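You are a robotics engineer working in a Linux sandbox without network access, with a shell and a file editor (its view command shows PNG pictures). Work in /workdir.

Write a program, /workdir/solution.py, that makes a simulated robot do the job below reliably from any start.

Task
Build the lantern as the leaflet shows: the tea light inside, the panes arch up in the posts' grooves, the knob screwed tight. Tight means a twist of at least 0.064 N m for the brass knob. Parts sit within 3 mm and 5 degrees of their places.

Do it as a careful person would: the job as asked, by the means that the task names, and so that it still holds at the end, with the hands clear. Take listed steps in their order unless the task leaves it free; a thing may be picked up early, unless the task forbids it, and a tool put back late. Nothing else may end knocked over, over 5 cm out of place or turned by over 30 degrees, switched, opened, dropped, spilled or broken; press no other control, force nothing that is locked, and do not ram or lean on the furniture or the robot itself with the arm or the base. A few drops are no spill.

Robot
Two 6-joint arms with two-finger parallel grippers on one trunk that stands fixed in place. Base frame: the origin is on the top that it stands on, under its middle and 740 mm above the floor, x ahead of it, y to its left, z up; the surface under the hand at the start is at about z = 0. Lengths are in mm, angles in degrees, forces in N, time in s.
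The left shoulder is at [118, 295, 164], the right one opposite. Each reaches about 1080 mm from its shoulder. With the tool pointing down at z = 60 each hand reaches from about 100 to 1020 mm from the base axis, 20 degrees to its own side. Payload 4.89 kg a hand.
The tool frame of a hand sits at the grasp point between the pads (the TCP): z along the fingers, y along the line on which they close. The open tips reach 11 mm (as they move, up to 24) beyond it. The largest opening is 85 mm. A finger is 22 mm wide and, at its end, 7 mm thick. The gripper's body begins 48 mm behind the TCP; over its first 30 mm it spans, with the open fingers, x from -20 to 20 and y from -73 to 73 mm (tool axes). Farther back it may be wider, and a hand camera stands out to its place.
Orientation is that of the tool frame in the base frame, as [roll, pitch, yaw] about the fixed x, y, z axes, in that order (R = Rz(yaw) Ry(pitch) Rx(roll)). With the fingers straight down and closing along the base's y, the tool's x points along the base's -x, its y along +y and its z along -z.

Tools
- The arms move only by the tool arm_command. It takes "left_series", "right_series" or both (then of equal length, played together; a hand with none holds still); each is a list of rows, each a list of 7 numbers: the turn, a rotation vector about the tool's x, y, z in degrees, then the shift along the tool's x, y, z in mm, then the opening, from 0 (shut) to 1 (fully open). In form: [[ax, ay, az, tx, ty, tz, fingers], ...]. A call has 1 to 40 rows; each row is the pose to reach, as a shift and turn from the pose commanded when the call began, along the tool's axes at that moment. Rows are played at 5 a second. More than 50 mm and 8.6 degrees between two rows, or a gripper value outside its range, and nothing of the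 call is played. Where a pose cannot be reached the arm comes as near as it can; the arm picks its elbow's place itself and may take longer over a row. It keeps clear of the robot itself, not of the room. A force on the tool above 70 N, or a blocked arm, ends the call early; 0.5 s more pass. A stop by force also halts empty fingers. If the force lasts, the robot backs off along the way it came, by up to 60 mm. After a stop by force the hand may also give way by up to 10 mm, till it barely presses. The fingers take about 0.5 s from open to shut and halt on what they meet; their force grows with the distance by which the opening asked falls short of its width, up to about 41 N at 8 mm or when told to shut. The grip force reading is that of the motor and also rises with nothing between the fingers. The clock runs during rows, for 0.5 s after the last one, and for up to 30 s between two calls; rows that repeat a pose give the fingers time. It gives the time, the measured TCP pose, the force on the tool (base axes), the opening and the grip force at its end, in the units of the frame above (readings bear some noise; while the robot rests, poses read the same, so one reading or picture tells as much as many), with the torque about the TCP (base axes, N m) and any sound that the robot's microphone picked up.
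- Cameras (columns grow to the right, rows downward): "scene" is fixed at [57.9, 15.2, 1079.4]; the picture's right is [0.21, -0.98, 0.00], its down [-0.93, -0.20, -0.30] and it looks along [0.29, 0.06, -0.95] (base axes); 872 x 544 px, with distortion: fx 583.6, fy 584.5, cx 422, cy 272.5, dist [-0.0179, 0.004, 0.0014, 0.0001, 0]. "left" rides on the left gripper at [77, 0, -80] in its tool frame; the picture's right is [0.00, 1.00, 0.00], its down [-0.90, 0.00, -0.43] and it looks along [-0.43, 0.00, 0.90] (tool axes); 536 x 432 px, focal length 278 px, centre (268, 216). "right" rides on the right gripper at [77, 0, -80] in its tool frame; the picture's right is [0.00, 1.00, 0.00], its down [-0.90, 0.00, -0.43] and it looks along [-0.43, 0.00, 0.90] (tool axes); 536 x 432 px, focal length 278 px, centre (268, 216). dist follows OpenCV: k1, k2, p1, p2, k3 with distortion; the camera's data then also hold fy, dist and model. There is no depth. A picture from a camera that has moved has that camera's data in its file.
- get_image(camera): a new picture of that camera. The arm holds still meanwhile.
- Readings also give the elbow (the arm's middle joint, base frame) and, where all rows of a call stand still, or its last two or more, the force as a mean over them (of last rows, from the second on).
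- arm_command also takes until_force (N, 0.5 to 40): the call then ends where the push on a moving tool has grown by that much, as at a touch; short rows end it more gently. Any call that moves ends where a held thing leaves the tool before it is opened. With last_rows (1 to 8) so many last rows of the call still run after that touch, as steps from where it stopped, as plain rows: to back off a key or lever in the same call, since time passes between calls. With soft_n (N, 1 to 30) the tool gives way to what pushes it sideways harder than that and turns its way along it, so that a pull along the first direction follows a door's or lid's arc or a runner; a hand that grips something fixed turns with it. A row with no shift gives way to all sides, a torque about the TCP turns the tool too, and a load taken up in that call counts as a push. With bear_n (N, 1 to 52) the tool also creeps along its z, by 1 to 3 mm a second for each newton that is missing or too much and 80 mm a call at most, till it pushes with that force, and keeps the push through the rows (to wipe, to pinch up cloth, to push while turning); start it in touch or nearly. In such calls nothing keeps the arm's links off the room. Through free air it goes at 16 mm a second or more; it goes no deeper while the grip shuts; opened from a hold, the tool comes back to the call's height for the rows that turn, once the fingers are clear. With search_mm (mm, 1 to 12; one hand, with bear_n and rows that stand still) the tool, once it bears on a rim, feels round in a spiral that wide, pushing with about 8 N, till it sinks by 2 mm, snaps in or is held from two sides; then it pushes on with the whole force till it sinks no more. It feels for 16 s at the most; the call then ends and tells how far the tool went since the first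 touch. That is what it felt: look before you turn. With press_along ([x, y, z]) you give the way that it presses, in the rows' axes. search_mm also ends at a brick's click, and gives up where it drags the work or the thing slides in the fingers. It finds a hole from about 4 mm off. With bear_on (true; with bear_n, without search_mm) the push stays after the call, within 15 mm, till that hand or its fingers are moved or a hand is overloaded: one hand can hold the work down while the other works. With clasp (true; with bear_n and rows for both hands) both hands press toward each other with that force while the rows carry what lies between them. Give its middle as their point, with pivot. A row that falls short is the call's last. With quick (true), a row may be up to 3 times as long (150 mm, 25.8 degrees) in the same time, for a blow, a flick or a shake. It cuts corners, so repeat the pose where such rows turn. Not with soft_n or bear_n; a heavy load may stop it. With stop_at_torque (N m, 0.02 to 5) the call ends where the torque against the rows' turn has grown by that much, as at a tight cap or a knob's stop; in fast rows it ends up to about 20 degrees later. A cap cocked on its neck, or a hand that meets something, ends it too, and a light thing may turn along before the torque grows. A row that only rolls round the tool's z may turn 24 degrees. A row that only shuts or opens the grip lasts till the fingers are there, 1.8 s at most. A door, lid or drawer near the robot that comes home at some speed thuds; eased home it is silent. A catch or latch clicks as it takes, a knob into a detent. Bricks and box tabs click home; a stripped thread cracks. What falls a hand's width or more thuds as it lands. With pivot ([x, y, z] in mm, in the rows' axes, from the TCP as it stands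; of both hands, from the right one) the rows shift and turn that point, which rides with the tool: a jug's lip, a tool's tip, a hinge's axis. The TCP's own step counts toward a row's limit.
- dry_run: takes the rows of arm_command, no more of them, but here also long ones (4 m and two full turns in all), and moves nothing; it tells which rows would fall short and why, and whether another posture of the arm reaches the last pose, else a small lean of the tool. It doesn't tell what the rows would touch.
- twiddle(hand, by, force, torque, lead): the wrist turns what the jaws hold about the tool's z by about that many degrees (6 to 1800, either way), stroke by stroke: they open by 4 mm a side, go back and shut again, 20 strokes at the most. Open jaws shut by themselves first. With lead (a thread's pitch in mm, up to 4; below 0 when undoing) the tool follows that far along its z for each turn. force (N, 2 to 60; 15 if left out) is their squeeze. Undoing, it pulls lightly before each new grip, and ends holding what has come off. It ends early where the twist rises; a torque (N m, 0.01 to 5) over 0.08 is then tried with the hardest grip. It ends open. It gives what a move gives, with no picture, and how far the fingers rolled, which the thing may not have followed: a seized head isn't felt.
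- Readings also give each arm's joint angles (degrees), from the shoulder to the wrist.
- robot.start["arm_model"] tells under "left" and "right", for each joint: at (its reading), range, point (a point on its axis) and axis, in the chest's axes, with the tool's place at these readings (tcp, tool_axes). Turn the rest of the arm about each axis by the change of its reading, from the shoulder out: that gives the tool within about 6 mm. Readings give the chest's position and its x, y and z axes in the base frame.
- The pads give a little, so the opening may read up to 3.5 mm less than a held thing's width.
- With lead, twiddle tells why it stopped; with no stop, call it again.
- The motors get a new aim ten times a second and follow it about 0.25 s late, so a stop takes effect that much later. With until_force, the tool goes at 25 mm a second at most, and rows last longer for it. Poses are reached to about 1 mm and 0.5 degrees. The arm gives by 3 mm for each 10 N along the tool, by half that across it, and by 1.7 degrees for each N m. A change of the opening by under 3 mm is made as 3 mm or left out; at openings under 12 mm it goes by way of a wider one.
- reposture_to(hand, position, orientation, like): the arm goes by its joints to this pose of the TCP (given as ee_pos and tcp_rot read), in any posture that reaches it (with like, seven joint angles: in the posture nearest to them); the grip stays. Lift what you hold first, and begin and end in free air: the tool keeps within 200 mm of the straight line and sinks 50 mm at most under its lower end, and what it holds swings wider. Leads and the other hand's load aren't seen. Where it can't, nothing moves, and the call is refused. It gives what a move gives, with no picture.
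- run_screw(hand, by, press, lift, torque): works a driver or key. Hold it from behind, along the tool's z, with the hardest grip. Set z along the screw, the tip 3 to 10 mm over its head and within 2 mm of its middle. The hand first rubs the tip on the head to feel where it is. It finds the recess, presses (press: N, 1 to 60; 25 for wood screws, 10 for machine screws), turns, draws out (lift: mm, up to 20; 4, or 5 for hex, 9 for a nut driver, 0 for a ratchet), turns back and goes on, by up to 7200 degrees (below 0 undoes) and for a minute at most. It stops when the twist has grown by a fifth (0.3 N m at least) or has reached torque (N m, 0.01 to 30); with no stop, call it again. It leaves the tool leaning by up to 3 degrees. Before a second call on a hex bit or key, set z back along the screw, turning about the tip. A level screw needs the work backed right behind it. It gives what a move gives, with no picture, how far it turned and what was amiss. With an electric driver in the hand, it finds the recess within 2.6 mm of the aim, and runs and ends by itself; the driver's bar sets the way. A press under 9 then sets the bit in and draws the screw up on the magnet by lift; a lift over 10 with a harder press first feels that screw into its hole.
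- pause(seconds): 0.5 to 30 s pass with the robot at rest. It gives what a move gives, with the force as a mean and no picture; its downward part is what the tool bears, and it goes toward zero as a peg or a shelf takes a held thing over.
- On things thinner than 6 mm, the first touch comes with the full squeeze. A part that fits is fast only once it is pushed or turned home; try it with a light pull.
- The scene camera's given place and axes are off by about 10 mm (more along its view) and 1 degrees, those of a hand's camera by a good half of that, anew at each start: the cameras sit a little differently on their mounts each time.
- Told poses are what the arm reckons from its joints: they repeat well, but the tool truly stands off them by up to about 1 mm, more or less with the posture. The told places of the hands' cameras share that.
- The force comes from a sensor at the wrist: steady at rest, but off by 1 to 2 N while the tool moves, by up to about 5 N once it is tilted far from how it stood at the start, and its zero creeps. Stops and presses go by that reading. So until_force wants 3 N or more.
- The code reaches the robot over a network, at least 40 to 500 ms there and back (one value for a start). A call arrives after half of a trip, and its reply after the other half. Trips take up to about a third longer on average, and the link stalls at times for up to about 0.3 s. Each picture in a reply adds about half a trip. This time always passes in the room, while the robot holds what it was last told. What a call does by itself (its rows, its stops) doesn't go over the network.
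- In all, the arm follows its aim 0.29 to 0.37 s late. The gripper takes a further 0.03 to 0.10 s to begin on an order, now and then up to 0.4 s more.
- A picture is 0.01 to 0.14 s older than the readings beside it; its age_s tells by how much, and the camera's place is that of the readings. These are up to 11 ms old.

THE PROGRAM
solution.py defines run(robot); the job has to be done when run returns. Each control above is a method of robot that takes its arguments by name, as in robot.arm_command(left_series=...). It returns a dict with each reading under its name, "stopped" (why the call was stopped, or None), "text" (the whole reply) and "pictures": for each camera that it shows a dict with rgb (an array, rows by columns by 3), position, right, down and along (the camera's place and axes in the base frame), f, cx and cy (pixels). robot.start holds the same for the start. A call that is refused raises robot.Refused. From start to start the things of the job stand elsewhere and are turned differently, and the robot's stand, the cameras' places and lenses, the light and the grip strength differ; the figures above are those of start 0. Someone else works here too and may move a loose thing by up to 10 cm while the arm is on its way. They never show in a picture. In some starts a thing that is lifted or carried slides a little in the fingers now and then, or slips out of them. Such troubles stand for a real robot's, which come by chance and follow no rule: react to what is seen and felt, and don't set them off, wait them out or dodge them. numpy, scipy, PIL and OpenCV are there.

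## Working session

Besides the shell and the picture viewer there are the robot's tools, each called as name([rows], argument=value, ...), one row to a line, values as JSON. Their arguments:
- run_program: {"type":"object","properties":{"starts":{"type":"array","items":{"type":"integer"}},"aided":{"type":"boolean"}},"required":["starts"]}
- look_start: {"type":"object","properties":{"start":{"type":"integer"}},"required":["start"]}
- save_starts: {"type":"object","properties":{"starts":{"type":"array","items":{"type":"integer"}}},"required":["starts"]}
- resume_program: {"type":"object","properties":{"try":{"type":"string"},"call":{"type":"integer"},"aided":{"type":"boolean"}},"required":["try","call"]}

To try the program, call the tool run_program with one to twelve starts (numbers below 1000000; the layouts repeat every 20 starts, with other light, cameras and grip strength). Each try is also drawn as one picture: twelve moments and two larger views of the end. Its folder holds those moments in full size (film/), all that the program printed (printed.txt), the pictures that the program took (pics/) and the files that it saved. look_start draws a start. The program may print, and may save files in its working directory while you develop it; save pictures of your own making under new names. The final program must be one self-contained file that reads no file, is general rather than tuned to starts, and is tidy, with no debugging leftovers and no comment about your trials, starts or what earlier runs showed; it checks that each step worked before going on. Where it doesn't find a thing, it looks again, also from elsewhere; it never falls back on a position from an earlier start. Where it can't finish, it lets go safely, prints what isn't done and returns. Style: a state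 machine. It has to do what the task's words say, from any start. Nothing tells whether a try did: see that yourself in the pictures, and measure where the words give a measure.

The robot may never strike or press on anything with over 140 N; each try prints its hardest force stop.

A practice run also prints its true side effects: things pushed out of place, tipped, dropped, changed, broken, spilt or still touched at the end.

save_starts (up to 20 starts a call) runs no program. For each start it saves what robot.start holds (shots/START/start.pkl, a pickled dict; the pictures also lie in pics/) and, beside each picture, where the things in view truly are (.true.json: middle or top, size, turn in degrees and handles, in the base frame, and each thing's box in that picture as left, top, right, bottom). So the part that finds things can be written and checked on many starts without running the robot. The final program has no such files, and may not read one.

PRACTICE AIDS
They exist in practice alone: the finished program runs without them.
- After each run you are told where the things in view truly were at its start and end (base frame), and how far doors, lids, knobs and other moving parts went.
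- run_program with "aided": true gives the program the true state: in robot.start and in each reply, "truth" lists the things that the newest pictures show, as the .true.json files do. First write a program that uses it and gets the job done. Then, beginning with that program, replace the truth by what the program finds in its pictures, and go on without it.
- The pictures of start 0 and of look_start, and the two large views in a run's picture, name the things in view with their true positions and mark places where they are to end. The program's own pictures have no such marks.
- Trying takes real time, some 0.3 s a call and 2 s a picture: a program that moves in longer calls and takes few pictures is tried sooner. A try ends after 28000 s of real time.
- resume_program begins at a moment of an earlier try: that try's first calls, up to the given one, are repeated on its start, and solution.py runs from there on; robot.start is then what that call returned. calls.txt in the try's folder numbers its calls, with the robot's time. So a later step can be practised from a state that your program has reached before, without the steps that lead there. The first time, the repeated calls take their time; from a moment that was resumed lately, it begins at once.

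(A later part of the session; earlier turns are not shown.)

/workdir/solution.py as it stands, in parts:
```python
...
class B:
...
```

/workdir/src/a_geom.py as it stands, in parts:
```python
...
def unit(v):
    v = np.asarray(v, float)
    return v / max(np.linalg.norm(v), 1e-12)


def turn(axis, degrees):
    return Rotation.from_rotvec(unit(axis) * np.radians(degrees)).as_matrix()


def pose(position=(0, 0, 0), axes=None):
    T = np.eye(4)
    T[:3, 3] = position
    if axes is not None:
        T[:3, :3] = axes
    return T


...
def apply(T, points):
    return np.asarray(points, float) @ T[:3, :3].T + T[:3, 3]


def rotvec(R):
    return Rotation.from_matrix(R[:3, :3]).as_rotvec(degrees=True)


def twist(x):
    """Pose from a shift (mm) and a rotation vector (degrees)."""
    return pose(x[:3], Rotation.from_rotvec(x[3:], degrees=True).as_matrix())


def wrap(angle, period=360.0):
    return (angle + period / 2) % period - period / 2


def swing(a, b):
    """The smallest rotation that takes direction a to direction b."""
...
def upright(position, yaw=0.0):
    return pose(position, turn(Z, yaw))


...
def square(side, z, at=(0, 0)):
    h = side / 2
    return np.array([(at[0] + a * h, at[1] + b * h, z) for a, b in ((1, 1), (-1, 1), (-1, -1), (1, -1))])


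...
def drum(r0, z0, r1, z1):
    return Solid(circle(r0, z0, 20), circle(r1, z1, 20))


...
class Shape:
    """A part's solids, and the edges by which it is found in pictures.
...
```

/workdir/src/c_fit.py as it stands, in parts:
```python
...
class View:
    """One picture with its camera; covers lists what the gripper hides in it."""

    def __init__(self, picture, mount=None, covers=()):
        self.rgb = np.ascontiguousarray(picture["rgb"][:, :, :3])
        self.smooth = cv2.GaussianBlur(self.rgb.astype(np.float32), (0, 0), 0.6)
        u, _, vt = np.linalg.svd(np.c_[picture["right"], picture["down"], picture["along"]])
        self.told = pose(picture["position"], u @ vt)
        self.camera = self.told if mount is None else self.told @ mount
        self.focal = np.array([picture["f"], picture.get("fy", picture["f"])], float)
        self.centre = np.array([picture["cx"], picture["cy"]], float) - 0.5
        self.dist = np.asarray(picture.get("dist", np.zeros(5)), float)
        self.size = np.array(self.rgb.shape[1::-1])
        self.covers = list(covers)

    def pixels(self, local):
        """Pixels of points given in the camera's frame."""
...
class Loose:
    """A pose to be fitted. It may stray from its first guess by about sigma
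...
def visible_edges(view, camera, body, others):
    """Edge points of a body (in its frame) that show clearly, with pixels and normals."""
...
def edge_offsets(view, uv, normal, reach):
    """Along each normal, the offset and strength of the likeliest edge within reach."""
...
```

View /workdir/v/a.png

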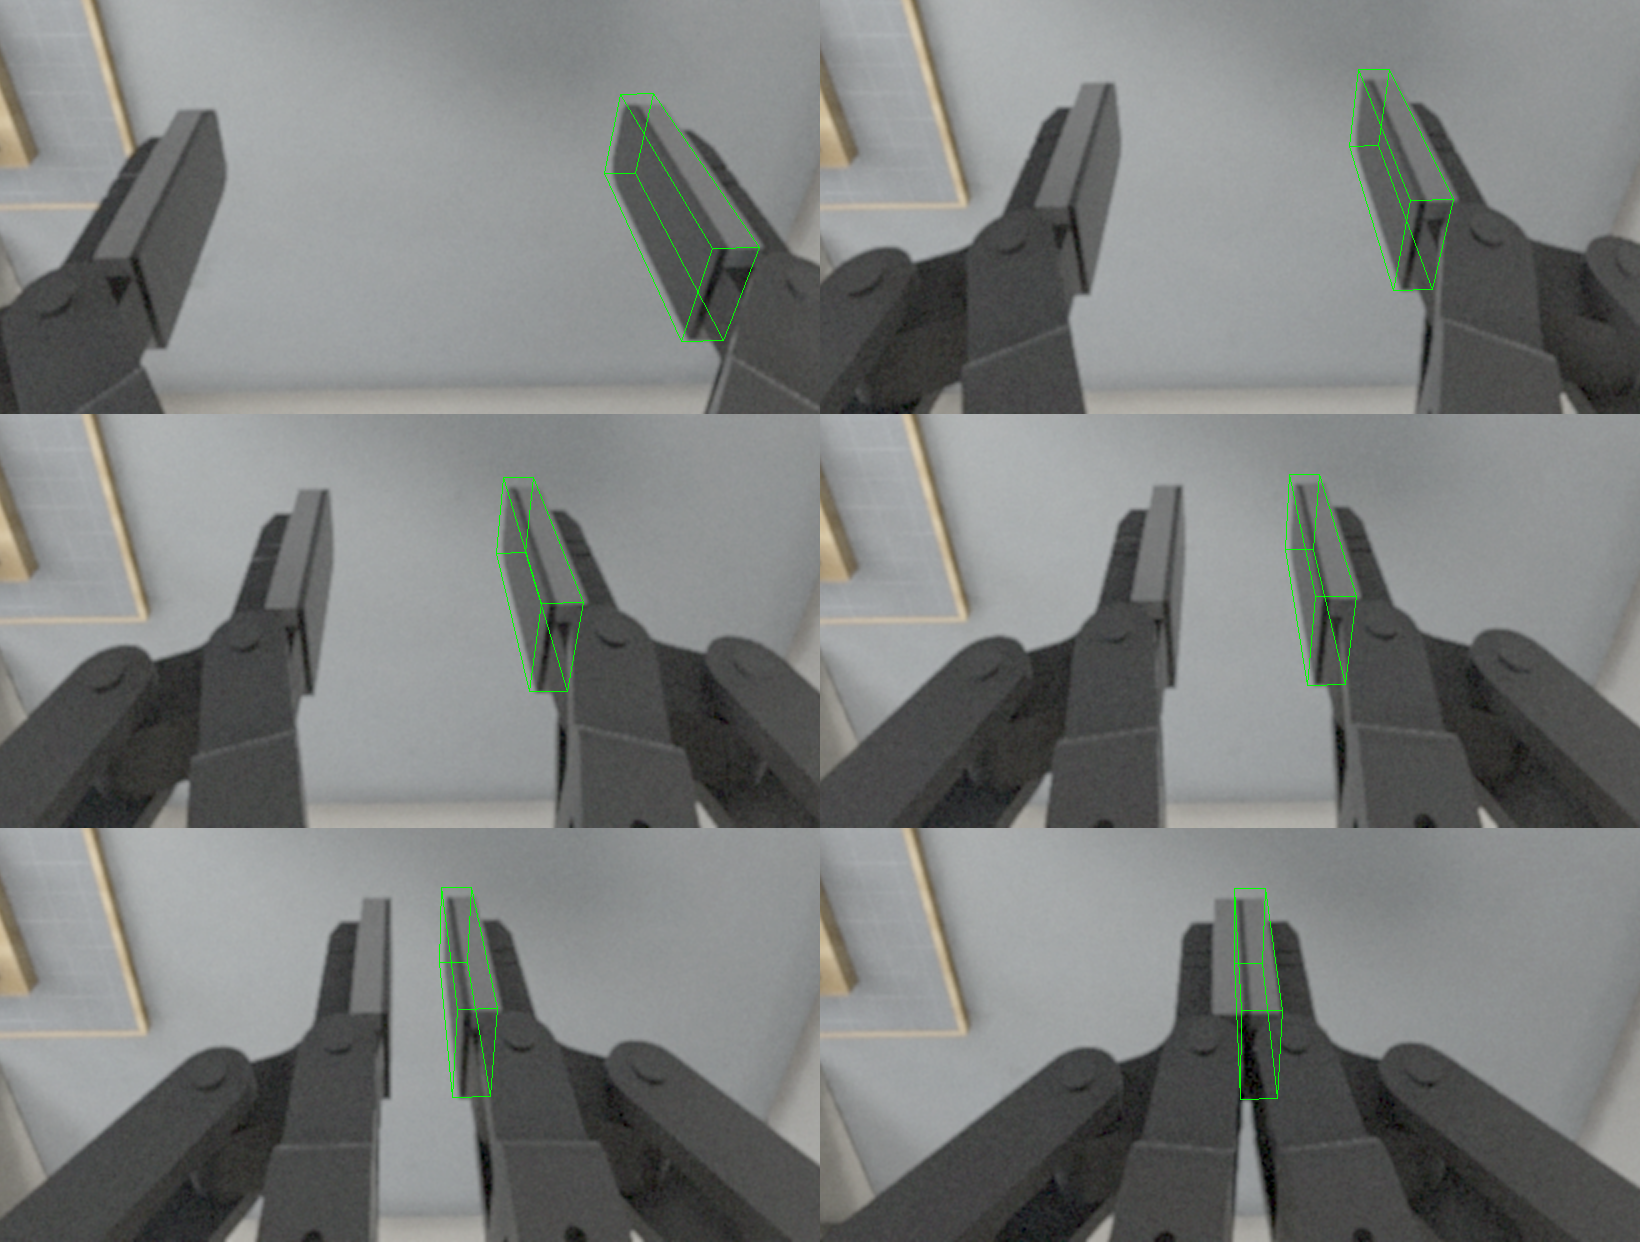

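```bash
cd /workdir && cat > t3.py <<'EOF'
from dev import *
S=pickle.load(open('runs/004_start1/shots.pkl','rb'))
Rn=np.c_[[0,1,0],[-np.cos(np.radians(25.5)),0,-np.sin(np.radians(25.5))],[-np.sin(np.radians(25.5)),0,np.cos(np.radians(25.5))]]
for s in S:
    T=pose(*s['pose']); m=inv(T)@View(s).told
    print(s['tag'],T[:3,3],m[:3,3],T[:3,:3]@(m[:3,3]-[77,0,-80]),rotvec(m[:3,:3]@Rn.T))
for k in range(20):
    d=pickle.load(open(f'shots/{k}/start.pkl','rb'))
    o=[]
    for h in('left','right'):
        T=pose(d[h+'_ee_pos'],Rotation.from_euler('xyz',d[h+'_tcp_rot'],degrees=True).as_matrix())
        m=inv(T)@View(d['pictures'][h]).told; o+= [m[:3,3],rotvec(m[:3,:3]@Rn.T)]
    print(k,*o)
EOF
python3 t3.py
```

```text
leftcal [385.2  55.  129.5] [ 77.23  -0.7  -80.16] [-0.49  0.55  0.17] [ 0.06  0.01 -0.06]
leftcal [385.4  55.1 129.9] [ 77.61  -0.13 -80.07] [-0.42  0.47  0.07] [ 0.04  0.07 -0.05]
leftcal [384.7  54.8 130.3] [ 77.42   0.87 -79.97] [-0.42  0.87 -0.03] [-0.08  0.04  0.03]
leftcal [384.8  54.7 130.2] [ 76.51   0.98 -80.2 ] [-0.61  0.91  0.2 ] [-0.09  0.04  0.03]
leftcal [384.9  55.2 130. ] [ 76.28  -0.08 -80.07] [-0.28  0.66  0.07] [-0.02 -0.12 -0.02]
leftcal [384.8  55.  129.7] [ 77.28   0.84 -80.23] [-0.28  0.84  0.23] [-0.07  0.11 -0.05]
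leftcal [425.2 105.6 129.7] [ 77.06   0.62 -79.94] [-0.06  0.62 -0.07] [-0.06  0.05 -0.07]
leftcal [329.3  -0.8 130.5] [ 76.9    0.87 -79.9 ] [ 0.1   0.87 -0.1 ] [-0.06  0.25 -0.01]
leftcal [340.9 100.5 199.6] [ 76.94   0.39 -79.97] [ 0.06  0.39 -0.03] [-0.1   0.14 -0.01]
leftcal [399.7   0.  259.4] [ 77.28   1.03 -80.13] [-0.28  1.03  0.13] [0.05 0.06 0.  ]
leftcal [419.9  54.8 154.9] [ 77.19   0.9  -79.64] [-0.32  0.9  -0.25] [-0.05  0.06 -0.05]
leftcal [362.8   1.  144.6] [ 77.2    0.64 -79.78] [-0.2   0.68  0.07] [-0.05  0.07 -0.05]
leftcal [363.2 108.7 144.6] [ 76.98   0.74 -80.32] [ 0.02  0.81 -0.02] [-0.03  0.13 -0.05]
leftcal [321.2  55.4 142. ] [ 77.29   0.78 -80.23] [-0.35  0.78  0.11] [-0.06  0.06  0.02]
rightcal [385.5  55.2 129.5] [ 76.66   0.36 -80.43] [ 0.15 -0.47  0.43] [ 0.11  0.03 -0.05]
rightcal [385.4  55.1 130.4] [ 76.58  -0.17 -80.3 ] [ 0.06 -0.45  0.3 ] [ 0.02  0.02 -0.06]
rightcal [384.7  55.  129.9] [ 76.66  -0.67 -80.83] [ 0.34 -0.67  0.83] [-0.08  0.09  0.01]
rightcal [384.6  55.  129.8] [ 77.35  -0.84 -80.64] [ 0.55 -0.73  0.63] [-0.13 -0.04 -0.14]
rightcal [385.2  54.9 129.5] [ 77.38   0.16 -80.66] [ 0.05 -0.41  0.67] [-0.01 -0.05 -0.02]
rightcal [385.   54.7 130.2] [ 76.86  -0.57 -80.63] [ 0.14 -0.57  0.63] [-0.1   0.05 -0.03]
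rightcal [424.6 104.9 130.1] [ 76.46  -0.27 -80.53] [ 0.54 -0.27  0.53] [-0.13  0.09 -0.01]
rightcal [329.6   0.2 130.1] [ 76.72  -0.42 -80.47] [ 0.28 -0.43  0.47] [0.06 0.13 0.03]
rightcal [340.  100.5 199.7] [ 76.62  -0.95 -80.4 ] [ 0.38 -0.95  0.4 ] [-0.09  0.06 -0.06]
rightcal [400.  -0. 260.] [ 76.76  -0.65 -80.14] [ 0.24 -0.65  0.14] [-0.04  0.04 -0.04]
rightcal [419.   54.8 154. ] [ 76.81  -0.45 -80.17] [ 0.24 -0.45  0.08] [-0.09  0.13 -0.03]
rightcal [363.3   0.6 144.6] [ 77.08  -0.4  -80.55] [-0.08 -0.59  0.33] [-0.06  0.07 -0.1 ]
rightcal [362.5  98.2 145.4] [ 76.72  -0.58 -80.06] [ 0.28 -0.53  0.26] [-0.01  0.11 -0.01]
rightcal [321.2  55.5 140.7] [ 76.57  -0.62 -80.79] [ 0.13 -0.62  0.89] [-0.05  0.08 -0.01]
fing [300.4 560.7 201. ] [ 77.     0.66 -79.8 ] [ 0.    0.66 -0.2 ] [-0.08  0.05 -0.01]
fing [300.5 560.7 201. ] [ 77.1    0.66 -79.8 ] [-0.1   0.66 -0.2 ] [-0.08  0.05 -0.01]
fing [300.5 560.7 201. ] [ 77.1    0.66 -79.8 ] [-0.1   0.66 -0.2 ] [-0.08  0.05 -0.01]
fing [300.5 560.7 200.9] [ 77.1    0.66 -79.8 ] [-0.1   0.66 -0.2 ] [-0.08  0.05 -0.01]
fing [300.5 560.7 200.9] [ 77.1    0.66 -79.8 ] [-0.1   0.66 -0.2 ] [-0.08  0.05 -0.01]
fing [300.5 560.7 200.9] [ 77.1    0.66 -79.8 ] [-0.1   0.66 -0.2 ] [-0.08  0.05 -0.01]
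fing [300.5 560.7 200.9] [ 77.1    0.66 -79.8 ] [-0.1   0.66 -0.2 ] [-0.07  0.04 -0.01]
0 [ 75.54   0.06 -80.07] [-0.02 -0.01  0.02] [ 77.8   0.1 -80.5] [-0.02 -0.01  0.04]
1 [ 77.2   0.8 -80. ] [-0.04  0.1  -0.02] [ 76.8  -1.  -80.4] [-0.09  0.07 -0.03]
2 [ 76.7   0.8 -80.1] [ 0.02 -0.02  0.03] [ 77.2  -0.6 -80.4] [ 0.01 -0.04  0.04]
3 [ 75.9   -0.67 -80.3 ] [-0.02  0.08  0.04] [ 77.7   0.9 -80.4] [0.03 0.01 0.05]
4 [ 75.8    0.57 -80.  ] [-0.05  0.01  0.05] [ 77.6  -0.2 -80.3] [-0.04  0.05  0.03]
5 [ 77.2   0.5 -80.1] [-0.02  0.02  0.  ] [ 76.6   -0.63 -80.8 ] [-0.    0.06 -0.06]
6 [ 78.3   0.  -80.3] [-0.06  0.03  0.01] [ 76.1   0.1 -80.7] [-0.08 -0.04 -0.01]
7 [ 77.9   0.4 -80.2] [ 0.03 -0.03  0.06] [ 76.3  -0.4 -80.6] [-0.01 -0.09  0.02]
8 [ 77.84   0.76 -79.97] [ 0.01 -0.03 -0.06] [ 76.3  -0.6 -80.9] [ 0.01 -0.   -0.04]
9 [ 76.14  -0.26 -80.27] [ 0.03 -0.08  0.01] [ 77.74   0.4  -80.56] [ 0.05 -0.07 -0.03]
10 [ 76.1    0.03 -80.  ] [0.02 0.07 0.02] [ 77.8  -0.1 -80.5] [-0.01  0.06 -0.04]
11 [ 75.7   0.6 -80. ] [-0.07  0.1   0.05] [ 77.96  -0.5  -80.64] [-0.06  0.09  0.13]
12 [ 76.3   -1.06 -80.2 ] [ 0.08 -0.03  0.04] [ 77.5   1.  -80.7] [ 0.07 -0.06 -0.02]
13 [ 76.36   0.1  -80.03] [-0.04  0.15 -0.  ] [ 76.5   0.4 -78.7] [-0.05  0.14  0.03]
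14 [ 76.2    0.56 -79.8 ] [-0.15  0.04  0.05] [ 77.2  -0.9 -80.9] [-0.12  0.06  0.05]
15 [ 77.4   0.7 -80.1] [ 0.14 -0.   -0.03] [ 76.8  -0.3 -80.4] [ 0.1  -0.02 -0.  ]
16 [ 76.2  -0.7 -80.2] [ 0.03 -0.   -0.04] [ 77.3   0.8 -80.5] [ 0.09 -0.05  0.  ]
17 [ 76.2   0.5 -80.1] [ 0.1   0.   -0.03] [ 77.34  -0.63 -80.37] [ 0.06 -0.07 -0.04]
18 [ 77.2    0.63 -80.2 ] [ 0.02 -0.04  0.07] [ 76.66  -0.8  -80.63] [-0.04 -0.03  0.02]
19 [ 76.06   0.63 -79.83] [ 0.09  0.05 -0.12] [ 77.66  -0.5  -80.44] [ 0.01  0.11 -0.09]
```

```bash
cd /workdir && cat > t1.py <<'EOF'
from dev import *
S=pickle.load(open('runs/004_start1/shots.pkl','rb'))
Rn=np.c_[[0,1,0],[-np.cos(np.radians(25.5)),0,-np.sin(np.radians(25.5))],[-np.sin(np.radians(25.5)),0,np.cos(np.radians(25.5))]]
NOM=pose((77,0,-80),Rn)
def foot(sock=16.6,rec=22.6,side=116):
    return Shape([box(-58,58,-58,58,-20,0)],loops=[square(side,0),square(side,-20)]+[square(sock,0,(a,b)) for a in(-40,40) for b in (-40,40)],rings=[(rec,0)])
for mode in (0,1,2):
  for h in('left','right'):
    sh=[s for s in S if s['tag']==h+'cal']
    views=[]; 
    for s in sh:
        T=pose(*s['pose'])
        v=View(s,covers=[([box(-14,14,40,80,-80,14),box(-14,14,-80,-40,-80,14)],T)])
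        if mode==1: v.told=T@NOM
        if mode==2: v.told=pose((T@NOM)[:3,3],v.told[:3,:3])
        v.camera=v.told
        views.append(v)
    F=Loose(upright((385,55,29)),(5,5,1,0,0,2),shape=foot())
    mount=Loose(np.eye(4),(5,5,5,.7,.7,.7))
    wob=[Loose(np.eye(4),(.3,.3,.3,.05,.05,.05)) for v in views]
    fit(views,[F],cameras=[[mount,w] for w in wob],reaches=(14,10,7,5,3,2,2))
    xs=[]
    for v,w in zip(views,wob):
        f=Loose(F.pose,(5,5,5,0,0,2),shape=foot()); v.camera=v.told@mount.pose
        fit([v],[f],reaches=(3,2,2)); xs.append(f.x)
    print(mode,h,F.x,mount.x,np.std(xs,0))
    if mode==1:
        # dimensions
        for name,vals in (('sock',(16.2,16.6,17.0,17.4)),('rec',(22.2,22.6,23,23.4))):
            out=[]
            for v,w in zip(views,wob):
                sp=Shape([box(-58,58,-58,58,-20,0)],loops=[square(16.6,0,(a,b)) for a in(-40,40) for b in (-40,40)]) if name=='sock' else Shape([box(-58,58,-58,58,-20,0)],rings=[(22.6,0)])
                f=Loose(F.pose,np.zeros(6),shape=sp); cam=v.camera@w.pose
                p,uv,n=visible_edges(v,cam,f,[])
                if not len(p): continue
                off,st=edge_offsets(v,uv,n,2)
                c=np.sign(p)*[40,40,0] if name=='sock' else 0*p
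                d=p-c
                if name=='sock': d=d*(np.abs(d)>8.29)
                d/=np.linalg.norm(d,axis=1)[:,None]
                k=((v.pixels(apply(inv(cam)@F.pose,p+d))-uv)*n).sum(1)
                out+=list((off/k)[st>3])
            print(name,np.percentile(out,[25,50,75]))
EOF
python3 t1.py
```

```text
0 left [-0.55  0.98 -0.26  0.    0.   -0.01] [-3.95 -3.03 -5.57  0.19  0.56  0.57] [0.2  0.23 0.4  0.   0.   0.04]
0 right [-0.17 -0.46  0.67  0.    0.    0.02] [-1.43 -0.32  8.53  0.26 -0.68 -0.07] [0.13 0.13 0.32 0.   0.   0.05]
1 left [ 0.07  0.15 -0.21  0.   -0.    0.08] [-4.13 -2.56 -5.49  0.28  0.64  0.48] [0.23 0.22 0.26 0.   0.   0.04]
sock [-0.35 -0.17 -0.01]
rec [-0.32 -0.19 -0.02]
1 right [-0.12 -0.14  0.14  0.    0.    0.02] [-1.57 -0.09  8.67  0.33 -0.65 -0.08] [0.23 0.16 0.36 0.   0.   0.05]
sock [-0.24 -0.1   0.02]
rec [-0.3  -0.2  -0.08]
2 left [-0.16  0.29 -0.22  0.    0.    0.01] [-3.95 -2.79 -5.59  0.2   0.57  0.56] [0.16 0.21 0.37 0.   0.   0.04]
2 right [-0.36  0.03  0.4   0.    0.    0.06] [-1.52 -0.13  8.34  0.27 -0.68 -0.11] [0.21 0.12 0.41 0.   0.   0.05]
```

```bash
cd /workdir && cat > src/d_arm.py <<'EOF'
# ------------------------------------------------------------------ the robot

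DOWN = np.diag([-1.0, 1.0, -1.0])
OPEN = 85.0


class Trouble(Exception):
    """A step did not work out."""


def tip_reach(width):
    """How far the finger tips stand beyond the TCP at an opening."""
    return 24.5 - 57 + np.sqrt(57 ** 2 - (min(width, OPEN) / 2 - 5.2) ** 2)


def finger_solids(width):
    half, tip = max(width, 0) / 2, tip_reach(width)
    solids = []
    for s in (1, -1):
        solids += [box(-11, 11, s * half, s * (half + 8), tip - 38, tip),
                   box(-8, 8, s * (half + 7), s * (half + 15), tip - 45, tip - 4),
                   box(-14, 14, s * half, s * (half + 20), tip - 58, tip - 36),
                   box(-19, 19, s * max(half - 22, 0), s * min(half + 46, 74), -80, tip - 50)]
    return solids


HAND_SOLIDS = [drum(40, -150, 40, -64), box(60, 98, -18, 18, -112, -72), box(30, 70, -10, 10, -135, -90)]


def cross_matrix(v):
    return np.array([[0, -v[2], v[1]], [v[2], 0, -v[0]], [-v[1], v[0], 0]])


class Chain:
    """An arm's kinematics, from the model that the robot gives of itself."""

    def __init__(self, model, chest):
        self.used = [i for i, axis in enumerate(model["axis"]) if np.any(axis)]
        self.zero = np.array(model["at"])[self.used]
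        self.limits = np.array(model["range"])[self.used]
        self.points = apply(chest, np.array(model["point"])[self.used])
        self.axes = np.array([chest[:3, :3] @ unit(model["axis"][i]) for i in self.used])
        self.crosses = [(cross_matrix(a), cross_matrix(a) @ cross_matrix(a)) for a in self.axes]
        u, _, vt = np.linalg.svd(np.array(model["tool_axes"]).T)
        self.tool = chest @ pose(model["tcp"], u @ vt)

    def forward(self, q):
        """The tool's pose, and each joint's point and axis."""
        R, t = np.eye(3), np.zeros(3)
        points, axes = np.zeros((2, len(q), 3))
        for i, a in enumerate(np.radians(q - self.zero)):
            points[i], axes[i] = R @ self.points[i] + t, R @ self.axes[i]
            R = R @ (np.eye(3) + np.sin(a) * self.crosses[i][0] + (1 - np.cos(a)) * self.crosses[i][1])
            t = points[i] - R @ self.points[i]
        return pose(t, R) @ self.tool, points, axes

    def solve(self, T, q):
        """Joint angles for a pose, reached from q without a change of posture, or None."""
        for _ in range(25):
            now, points, axes = self.forward(q)
            off = T[:3, 3] - now[:3, 3]
            E = T[:3, :3] @ now[:3, :3].T
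            turned = 0.5 * np.array([E[2, 1] - E[1, 2], E[0, 2] - E[2, 0], E[1, 0] - E[0, 1]])
            if np.abs(off).max() < 0.5 and np.abs(turned).max() < 0.002:
                return q
            J = np.c_[np.cross(axes, now[:3, 3] - points), 200 * axes].T
            step = np.degrees(np.linalg.solve(J.T @ J + 25 * np.eye(len(q)), J.T @ np.r_[off, 200 * turned]))
            q = q + step / max(1, np.abs(step).max() / 15)
        return None

    def allows(self, q, margin=3.0):
        return bool(((q > self.limits[:, 0] + margin) & (q < self.limits[:, 1] - margin)).all())

    def track(self, A, q, B):
        """Joint angles at B after a straight move from A, and the roll about the tool's z on the way."""
        roll = roll_between(A, B)
        for T in between(A, B, roll, 120, 25):
            q = self.solve(T, q)
            if q is None:
                return None, roll
        _, _, axes = self.forward(q)
        extra = wrap(q[-1]) - q[-1]
        q = np.r_[q[:-1], q[-1] + extra]
        roll += extra * np.sign(axes[-1] @ B[:3, 2])
        return (q if self.allows(q) else None), roll


def roll_between(A, B):
    R = (swing(A[:3, 2], B[:3, 2]) @ A[:3, :3]).T @ B[:3, :3]
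    return np.degrees(np.arctan2(R[1, 0], R[0, 0]))


def between(A, B, roll, step, angle):
    """Poses on the straight way from A to B, with the given roll about the tool's z."""
    tilt = rotvec(swing(A[:3, 2], B[:3, 2]))
    way = B[:3, 3] - A[:3, 3]
    n = int(np.ceil(max(np.linalg.norm(way) / step, np.hypot(np.linalg.norm(tilt), roll) / angle, 1e-6)))
    return [pose(A[:3, 3] + t * way, twist(np.r_[0, 0, 0, t * tilt])[:3, :3] @ A[:3, :3] @ turn(Z, t * roll))
            for t in np.arange(1, n + 1) / n]


class Hand:
    """One arm with its gripper and camera."""

    def __init__(self, rig, side):
        self.rig, self.side = rig, side
        start = rig.read
        self.chain = Chain(start["arm_model"][side], pose(start["chest position"], np.array(start["chest axes"]).T))
        self.base = self.chain.points[0]
        self.outward = np.sign(self.base[1])
        self.mount = inv(self.tool) @ View(start["pictures"][side]).camera
        self.opening = OPEN

    def reading(self, name):
        return np.array(self.rig.read[f"{self.side}_{name}"], float)

    @property
    def tool(self):
        return pose(self.reading("ee_pos"),
                    Rotation.from_euler("xyz", self.reading("tcp_rot"), degrees=True).as_matrix())

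    @property
    def joints(self):
        return self.reading("joint angles")[self.chain.used]

    @property
    def width(self):
        return float(self.reading("grip_width"))

    @property
    def force(self):
        return self.reading("wrist_force")

    def rows(self, origin, poses):
        steps = [inv(origin) @ T for T in poses]
        return [[float(v) for v in (*rotvec(S), *S[:3, 3], self.opening / OPEN)] for S in steps]

    def play(self, poses, origin=None, **options):
        """Go through the poses, which count from origin; tells why the arm stopped, if it did."""
        origin = self.tool if origin is None else origin
        while poses:
            n = 1
            while n < min(len(poses), 40) and gap(origin, poses[n])[1] < 160:
                n += 1
            reply = self.rig.call("arm_command", **{f"{self.side}_series": self.rows(origin, poses[:n])}, **options)
            if reply["stopped"]:
                return reply["stopped"]
            origin, poses = poses[n - 1], poses[n:]
        return None

    def route(self, goals, step=40.0, angle=8.0):
        """Poses along straight moves through the goals, with the wrist kept in its range."""
        poses, T, q = [], self.tool, self.joints
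        for goal in goals:
            q, roll = self.chain.track(T, q, goal)
            if q is None:
                return None
            poses += between(T, goal, roll, step, angle)
            T = goal
        return poses

    def obstacle_on(self, goals):
        """What the robot itself has against this route, or None."""
        poses = self.route(goals, 150.0, 45.0)
        if poses is None:
            return "out of reach"
        reply = self.rig.call("dry_run", **{f"{self.side}_series": self.rows(self.tool, poses[-40:])})
        return reply["text"] if "short" in reply["text"] else None

    def move(self, *goals, step=40.0, **options):
        poses = self.route(goals, step)
        if poses is None:
            raise Trouble(f"the {self.side} arm cannot reach {np.round(goals[-1][:3, 3])}")
        return self.play(poses, **options)

    def set_fingers(self, opening, rows=3):
        self.opening = float(np.clip(opening, 0, OPEN))
        self.play([self.tool] * rows)

    def look(self):
        picture = self.rig.call("get_image", camera=self.side)["pictures"][self.side]
        view = View(picture, self.rig.covers())
        view.tool, view.camera = self.tool, self.tool @ self.mount
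        return view


class Rig:
    """The robot, with its newest readings."""

    def __init__(self, robot):
        self.robot = robot
        self.read = dict(robot.start)
        self.hands = [Hand(self, "left"), Hand(self, "right")]

    def call(self, name, **arguments):
        reply = getattr(self.robot, name)(**arguments)
        self.read.update(reply)
        return reply

    def covers(self):
        return [(finger_solids(hand.width) + HAND_SOLIDS[:1], hand.tool) for hand in self.hands]

    def other(self, hand):
        return self.hands[hand is self.hands[0]]

EOF
python3 - <<'EOF'
s=open('/workdir/src/c_fit.py').read()
s=s.replace('''    def __init__(self, picture, mount=None, covers=()):''','''    def __init__(self, picture, covers=()):''')
s=s.replace('''        self.told = pose(picture["position"], u @ vt)
        self.camera = self.told if mount is None else self.told @ mount
''','''        self.camera = pose(picture["position"], u @ vt)
        self.tool = None
''')
open('/workdir/src/c_fit.py','w').write(s)
EOF
cat > mk.sh <<'EOF'
#!/bin/bash
# mk.sh body.py : all of src + a body
cd /workdir; cat src/[a-y]_*.py "$@" > solution.py; python3 -m py_compile solution.py
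EOF
chmod +x mk.sh
cat > body.py <<'EOF'
def run(robot):
    rig=Rig(robot); L,R=rig.hands
    def D(x,y,z,yaw=0): return pose((x,y,z),turn(Z,yaw)@DOWN)
    for h in (L,R): h.move(D(*h.tool[:2,3],380),D(400,h.outward*290,400))
    def short(t):
        if t is None: return 'ok'
        import re
        m=re.search(r': (the arm[^;]*|joint[^;]*); short by ([\d.]+)',t)
        return (m.group(1)[-14:]+' '+m.group(2)) if m else t[:60]
    for park in ((400,290,450),(330,640,330),(60,800,330)):
        L.move(D(*park)); print('park',park,L.joints)
        for p in ((204,316,25),(168,219,45),(217,331,25),(151,187,35),(142,110,35),(194,297,25),(500,285,50),(130,0,30)):
            print('  R',p,[short(R.obstacle_on([D(p[0],p[1],230,y),D(*p,y)])) for y in (0,90,170)])
    L.move(D(400,290,400))
    R.move(D(330,-640,330))
    for p in ((204,316,25),(168,219,45),(217,331,25),(151,187,35),(142,110,35),(220,289,25),(247,315,35),(280,420,35),(131,-170,30),(130,0,30),(193,-372,60),(385,-145,30)):
        print('  L',p,[short(L.obstacle_on([D(p[0],p[1],230,y),D(*p,y)])) for y in (0,-90,90,-170)])
EOF
./mk.sh body.py
```

```text
(no output)
```

run_program(starts=[1], aided=true)

```text
start 1: the program ran to its end; ended at 32 s after 107 calls; force stops 1, the hardest at 70 N; side effects: none; picture: runs/005_start1/film.png
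truly, at the start (base frame, mm): brass candle holder middle [289.0, 258.0, 19.0], turned 63.0 degrees; battery tea light middle [286.0, 22.0, 36.0], turned 119.0 degrees; grooved post middle [375.0, 305.0, 69.0], turned -90.0 degrees; grooved post middle [445.0, 305.0, 69.0], turned 0.0 degrees; grooved post middle [375.0, 235.0, 69.0], turned 0.0 degrees; grooved post middle [445.0, 235.0, 69.0], turned 180.0 degrees; stamped acetate pane middle [448.0, -110.0, 61.0], turned -90.0 degrees; stamped acetate pane middle [378.0, -110.0, 61.0], turned -90.0 degrees; stamped acetate pane middle [448.0, -220.0, 61.0], turned -90.0 degrees; stamped acetate pane middle [378.0, -220.0, 61.0], turned -90.0 degrees; square lantern frame middle [295.0, -90.0, 16.0], turned -90.0 degrees; lantern roof middle [291.0, -231.0, 38.0], turned 14.0 degrees; brass knob middle [220.0, 289.0, 13.0], turned 1.0 degrees; lantern leaflet middle [635.0, 59.0, 133.0], turned -91.0 degrees; lantern foot middle [385.0, 55.0, 19.0], turned -90.0 degrees; lantern board middle [375.0, 55.0, 14.0], turned -90.0 degrees
truly, at the end (base frame, mm): brass candle holder middle [289.0, 258.0, 19.0], turned 63.0 degrees; battery tea light middle [286.0, 22.0, 36.0], turned 119.0 degrees; grooved post middle [375.0, 305.0, 69.0], turned -90.0 degrees; grooved post middle [445.0, 305.0, 69.0], turned 0.0 degrees; grooved post middle [375.0, 235.0, 69.0], turned 0.0 degrees; grooved post middle [445.0, 235.0, 69.0], turned 180.0 degrees; stamped acetate pane middle [448.0, -110.0, 61.0], turned -90.0 degrees; stamped acetate pane middle [378.0, -110.0, 61.0], turned -90.0 degrees; stamped acetate pane middle [448.0, -220.0, 61.0], turned -90.0 degrees; stamped acetate pane middle [378.0, -220.0, 61.0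], turned -90.0 degrees; square lantern frame middle [295.0, -90.0, 16.0], turned -90.0 degrees; lantern roof middle [291.0, -231.0, 38.0], turned 14.0 degrees; brass knob middle [220.0, 289.0, 13.0], turned 1.0 degrees
e other arm 66.0']
  R (142, 110, 35) ['ok', 'ok', 'ok']
  R (194, 297, 25) [' the other arm 50.0', ' the other arm 71.0', ' the other arm 87.0']
  R (500, 285, 50) [' the other arm 46.0', ' the other arm 46.0', ' the other arm 46.0']
  R (130, 0, 30) ['ok', 'ok', 'ok']
park (330, 640, 330) [-62.  -23.6 110.9  87.1  89.9 -62. ]
  R (204, 316, 25) [' the other arm 29.0', ' the other arm 29.0', ' the other arm 29.0']
  R (168, 219, 45) [' the other arm 120.0', ' the other arm 120.0', ' the other arm 121.0']
  R (217, 331, 25) [' the other arm 24.0', ' the other arm 24.0', ' the other arm 24.0']
  R (151, 187, 35) [' the other arm 106.0', ' the other arm 106.0', ' the other arm 105.0']
  R (142, 110, 35) [' the other arm 32.0', ' the other arm 32.0', ' the other arm 32.0']
  R (194, 297, 25) [' the other arm 30.0', ' the other arm 30.0', ' the other arm 30.0']
  R (500, 285, 50) ['ok', 'ok', 'ok']
  R (130, 0, 30) ['ok', 'ok', 'ok']
park (60, 800, 330) [-106.6  -22.   109.7   87.8   89.4 -107.2]
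  R (204, 316, 25) [' the other arm 10.0', ' the other arm 10.0', ' the other arm 10.0']
  R (168, 219, 45) [' the other arm 43.0', ' the other arm 43.0', ' the other arm 41.0']
  R (217, 331, 25) [' the other arm 20.0', ' the other arm 20.0', ' the other arm 20.0']
  R (151, 187, 35) [' the other arm 15.0', ' the other arm 15.0', ' the other arm 14.0']
  R (142, 110, 35) ['ok', 'ok', 'ok']
  R (194, 297, 25) [' the other arm 125.0', ' the other arm 125.0', ' the other arm 125.0']
  R (500, 285, 50) ['ok', 'ok', 'ok']
  R (130, 0, 30) ['ok', 'ok', 'ok']
  L (204, 316, 25) ['out of reach', 'out of reach', 'out of reach', 'out of reach']
  L (168, 219, 45) ["e robot's body 6.0", "e robot's body 6.0", "e robot's body 6.0", "e robot's body 6.0"]
  L (217, 331, 25) ['out of reach', 'out of reach', 'out of reach', 'out of reach']
  L (151, 187, 35) ['ok', 'ok', 'ok', 'ok']
  L (142, 110, 35) ['ok', 'ok', 'ok', 'ok']
  L (220, 289, 25) ['out of reach', 'out of reach', 'out of reach', 'out of reach']
  L (247, 315, 35) ['out of reach', 'out of reach', 'out of reach', 'out of reach']
  L (280, 420, 35) ['out of reach', 'out of reach', 'out of reach', 'out of reach']
  L (131, -170, 30) [' the other arm 100.0', ' the other arm 100.0', ' the other arm 100.0', ' the other arm 99.0']
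  L (130, 0, 30) ['ok', 'ok', 'ok', 'ok']
  L (193, -372, 60) [' the other arm 70.0', ' the other arm 70.0', ' the other arm 70.0', ' the other arm 70.0']
  L (385, -145, 30) ['ok', 'ok', 'ok', 'ok']
```

```bash
cd /workdir; cat runs/005_start1/printed.txt | head -22
```

```text
park (400, 290, 450) [ -0.7 -18.3  89.8  71.6  90.   -0.7]
  R (204, 316, 25) [' the other arm 23.0', ' the other arm 41.0', 'ok']
  R (168, 219, 45) [' the other arm 48.0', ' the other arm 81.0', ' the other arm 94.0']
  R (217, 331, 25) [' the other arm 87.0', 'ok', 'ok']
  R (151, 187, 35) [' the other arm 18.0', ' the other arm 49.0', ' the other arm 66.0']
  R (142, 110, 35) ['ok', 'ok', 'ok']
  R (194, 297, 25) [' the other arm 50.0', ' the other arm 71.0', ' the other arm 87.0']
  R (500, 285, 50) [' the other arm 46.0', ' the other arm 46.0', ' the other arm 46.0']
  R (130, 0, 30) ['ok', 'ok', 'ok']
park (330, 640, 330) [-62.  -23.6 110.9  87.1  89.9 -62. ]
  R (204, 316, 25) [' the other arm 29.0', ' the other arm 29.0', ' the other arm 29.0']
  R (168, 219, 45) [' the other arm 120.0', ' the other arm 120.0', ' the other arm 121.0']
  R (217, 331, 25) [' the other arm 24.0', ' the other arm 24.0', ' the other arm 24.0']
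  R (151, 187, 35) [' the other arm 106.0', ' the other arm 106.0', ' the other arm 105.0']
  R (142, 110, 35) [' the other arm 32.0', ' the other arm 32.0', ' the other arm 32.0']
  R (194, 297, 25) [' the other arm 30.0', ' the other arm 30.0', ' the other arm 30.0']
  R (500, 285, 50) ['ok', 'ok', 'ok']
  R (130, 0, 30) ['ok', 'ok', 'ok']
park (60, 800, 330) [-106.6  -22.   109.7   87.8   89.4 -107.2]
  R (204, 316, 25) [' the other arm 10.0', ' the other arm 10.0', ' the other arm 10.0']
  R (168, 219, 45) [' the other arm 43.0', ' the other arm 43.0', ' the other arm 41.0']
  R (217, 331, 25) [' the other arm 20.0', ' the other arm 20.0', ' the other arm 20.0']
```

```bash
cd /workdir && ls runs/005_start1/film | head -20; grep -n arm_command runs/005_start1/calls.txt; python3 -c "
import cv2
im=cv2.imread('runs/005_start1/film.png'); print(im.shape)
cv2.imwrite('v/a.png',cv2.resize(im,None,fx=.8,fy=.8,interpolation=cv2.INTER_AREA))"
```

```text
00_0s.png
01_6s.png
02_6s.png
03_12s.png
04_12s.png
05_18s.png
06_18s.png
07_25s.png
08_25s.png
09_30s.png
10_30s.png
11_32s.png
1:1 1.8 s arm_command
2:2 5.0 s arm_command
3:3 6.2 s arm_command
28:28 12.5 s arm_command
53:53 18.2 s arm_command
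78:78 25.3 s arm_command
79:79 28.1 s arm_command
(1000, 1280, 3)
```

View /workdir/v/a.png

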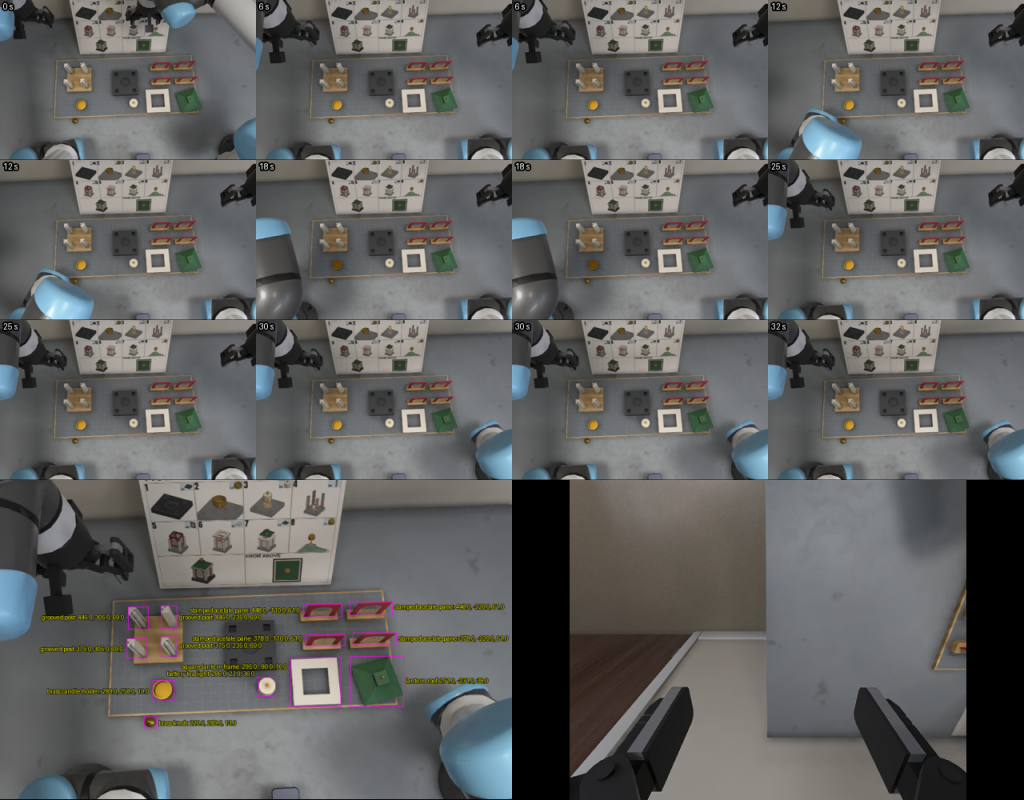

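```bash
cd /workdir && cat > body.py <<'EOF'
import pickle
def run(robot):
    rig=Rig(robot); L,R=rig.hands
    shots=[]
    def D(x,y,z,yaw=0,tilt=None): return pose((x,y,z),turn(Z,yaw)@(np.eye(3) if tilt is None else tilt)@DOWN)
    def snap(h,tag):
        r=rig.call('get_image',camera=h.side if h else 'scene')
        shots.append(dict(tag=tag,side=h.side if h else 'scene',pic=dict(r['pictures'][h.side if h else 'scene']),tools=[x.tool for x in rig.hands],widths=[x.width for x in rig.hands],truth=r.get('truth')))
    truth=robot.start['truth']
    def where(n): return [np.array(t['centre']) for t in truth if n in t['name']]
    F=where('foot')[0]
    def park(h):
        y=h.outward*max(287,h.outward*F[1]+330)
        h.move(D(340,y,420,0,turn(Y,15)))
    for h in (L,R): h.move(D(*h.tool[:2,3],380))
    for h in (L,R): h.move(D(340,h.outward*287,420,0,turn(Y,15)))
    snap(L,'survey'); snap(R,'survey'); snap(None,'survey')
    for h in (L,R): park(h)
    def aim(h,p,dist,Rm):
        return pose(np.array(p)-Rm@(h.mount[:3,3]+dist*h.mount[:3,2]),Rm)
    def lookat(h,p,tag,yaws,z=185,ahead=45):
        for y0 in yaws:
            for y,a in [(y0+d,a) for a in (ahead,ahead+50) for d in (0,30,-30,60,-60,90,-90,120,-120,150,-150,180)]:
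                T=D(*(p[:2]-a*turn(Z,y)[:2,0]),z,y)
                if np.linalg.norm(T[:2,3]-h.base[:2])<240 or T[0,3]>F[0]+150: continue
                if h.obstacle_on([T]) is None:
                    h.move(T); snap(h,tag); break
            else: print('no view',tag,p)
    for h in (L,R):
        top=np.r_[F[:2],29]
        h.move(D(F[0]-20,F[1],300)); snap(h,'cal')
        for yaw in (-100,0,100):
            h.move(D(F[0],F[1],160,yaw)); snap(h,'cal')
        h.move(aim(h,top,250,turn(Y,25)@DOWN)); snap(h,'cal')
        h.move(aim(h,top,270,turn(X,-25*h.outward)@DOWN)); snap(h,'cal')
        h.move(D(F[0],F[1],220))
        if h is L: lookat(h,np.mean(where('post'),0),'post',(0,-70),z=200,ahead=10)
        else: lookat(h,np.mean(where('pane'),0),'pane',(0,70),z=200,ahead=20)
        for n in ('holder','light','knob','frame','roof'):
            p=where(n)[0]
            if (p[1]>0)==(h is L): lookat(h,p,n,(0,-90*h.outward),z=170)
        park(h)
    pickle.dump(dict(shots=shots,start=dict(robot.start)),open('shots.pkl','wb'))
EOF
./mk.sh body.py
```

```text
(no output)
```

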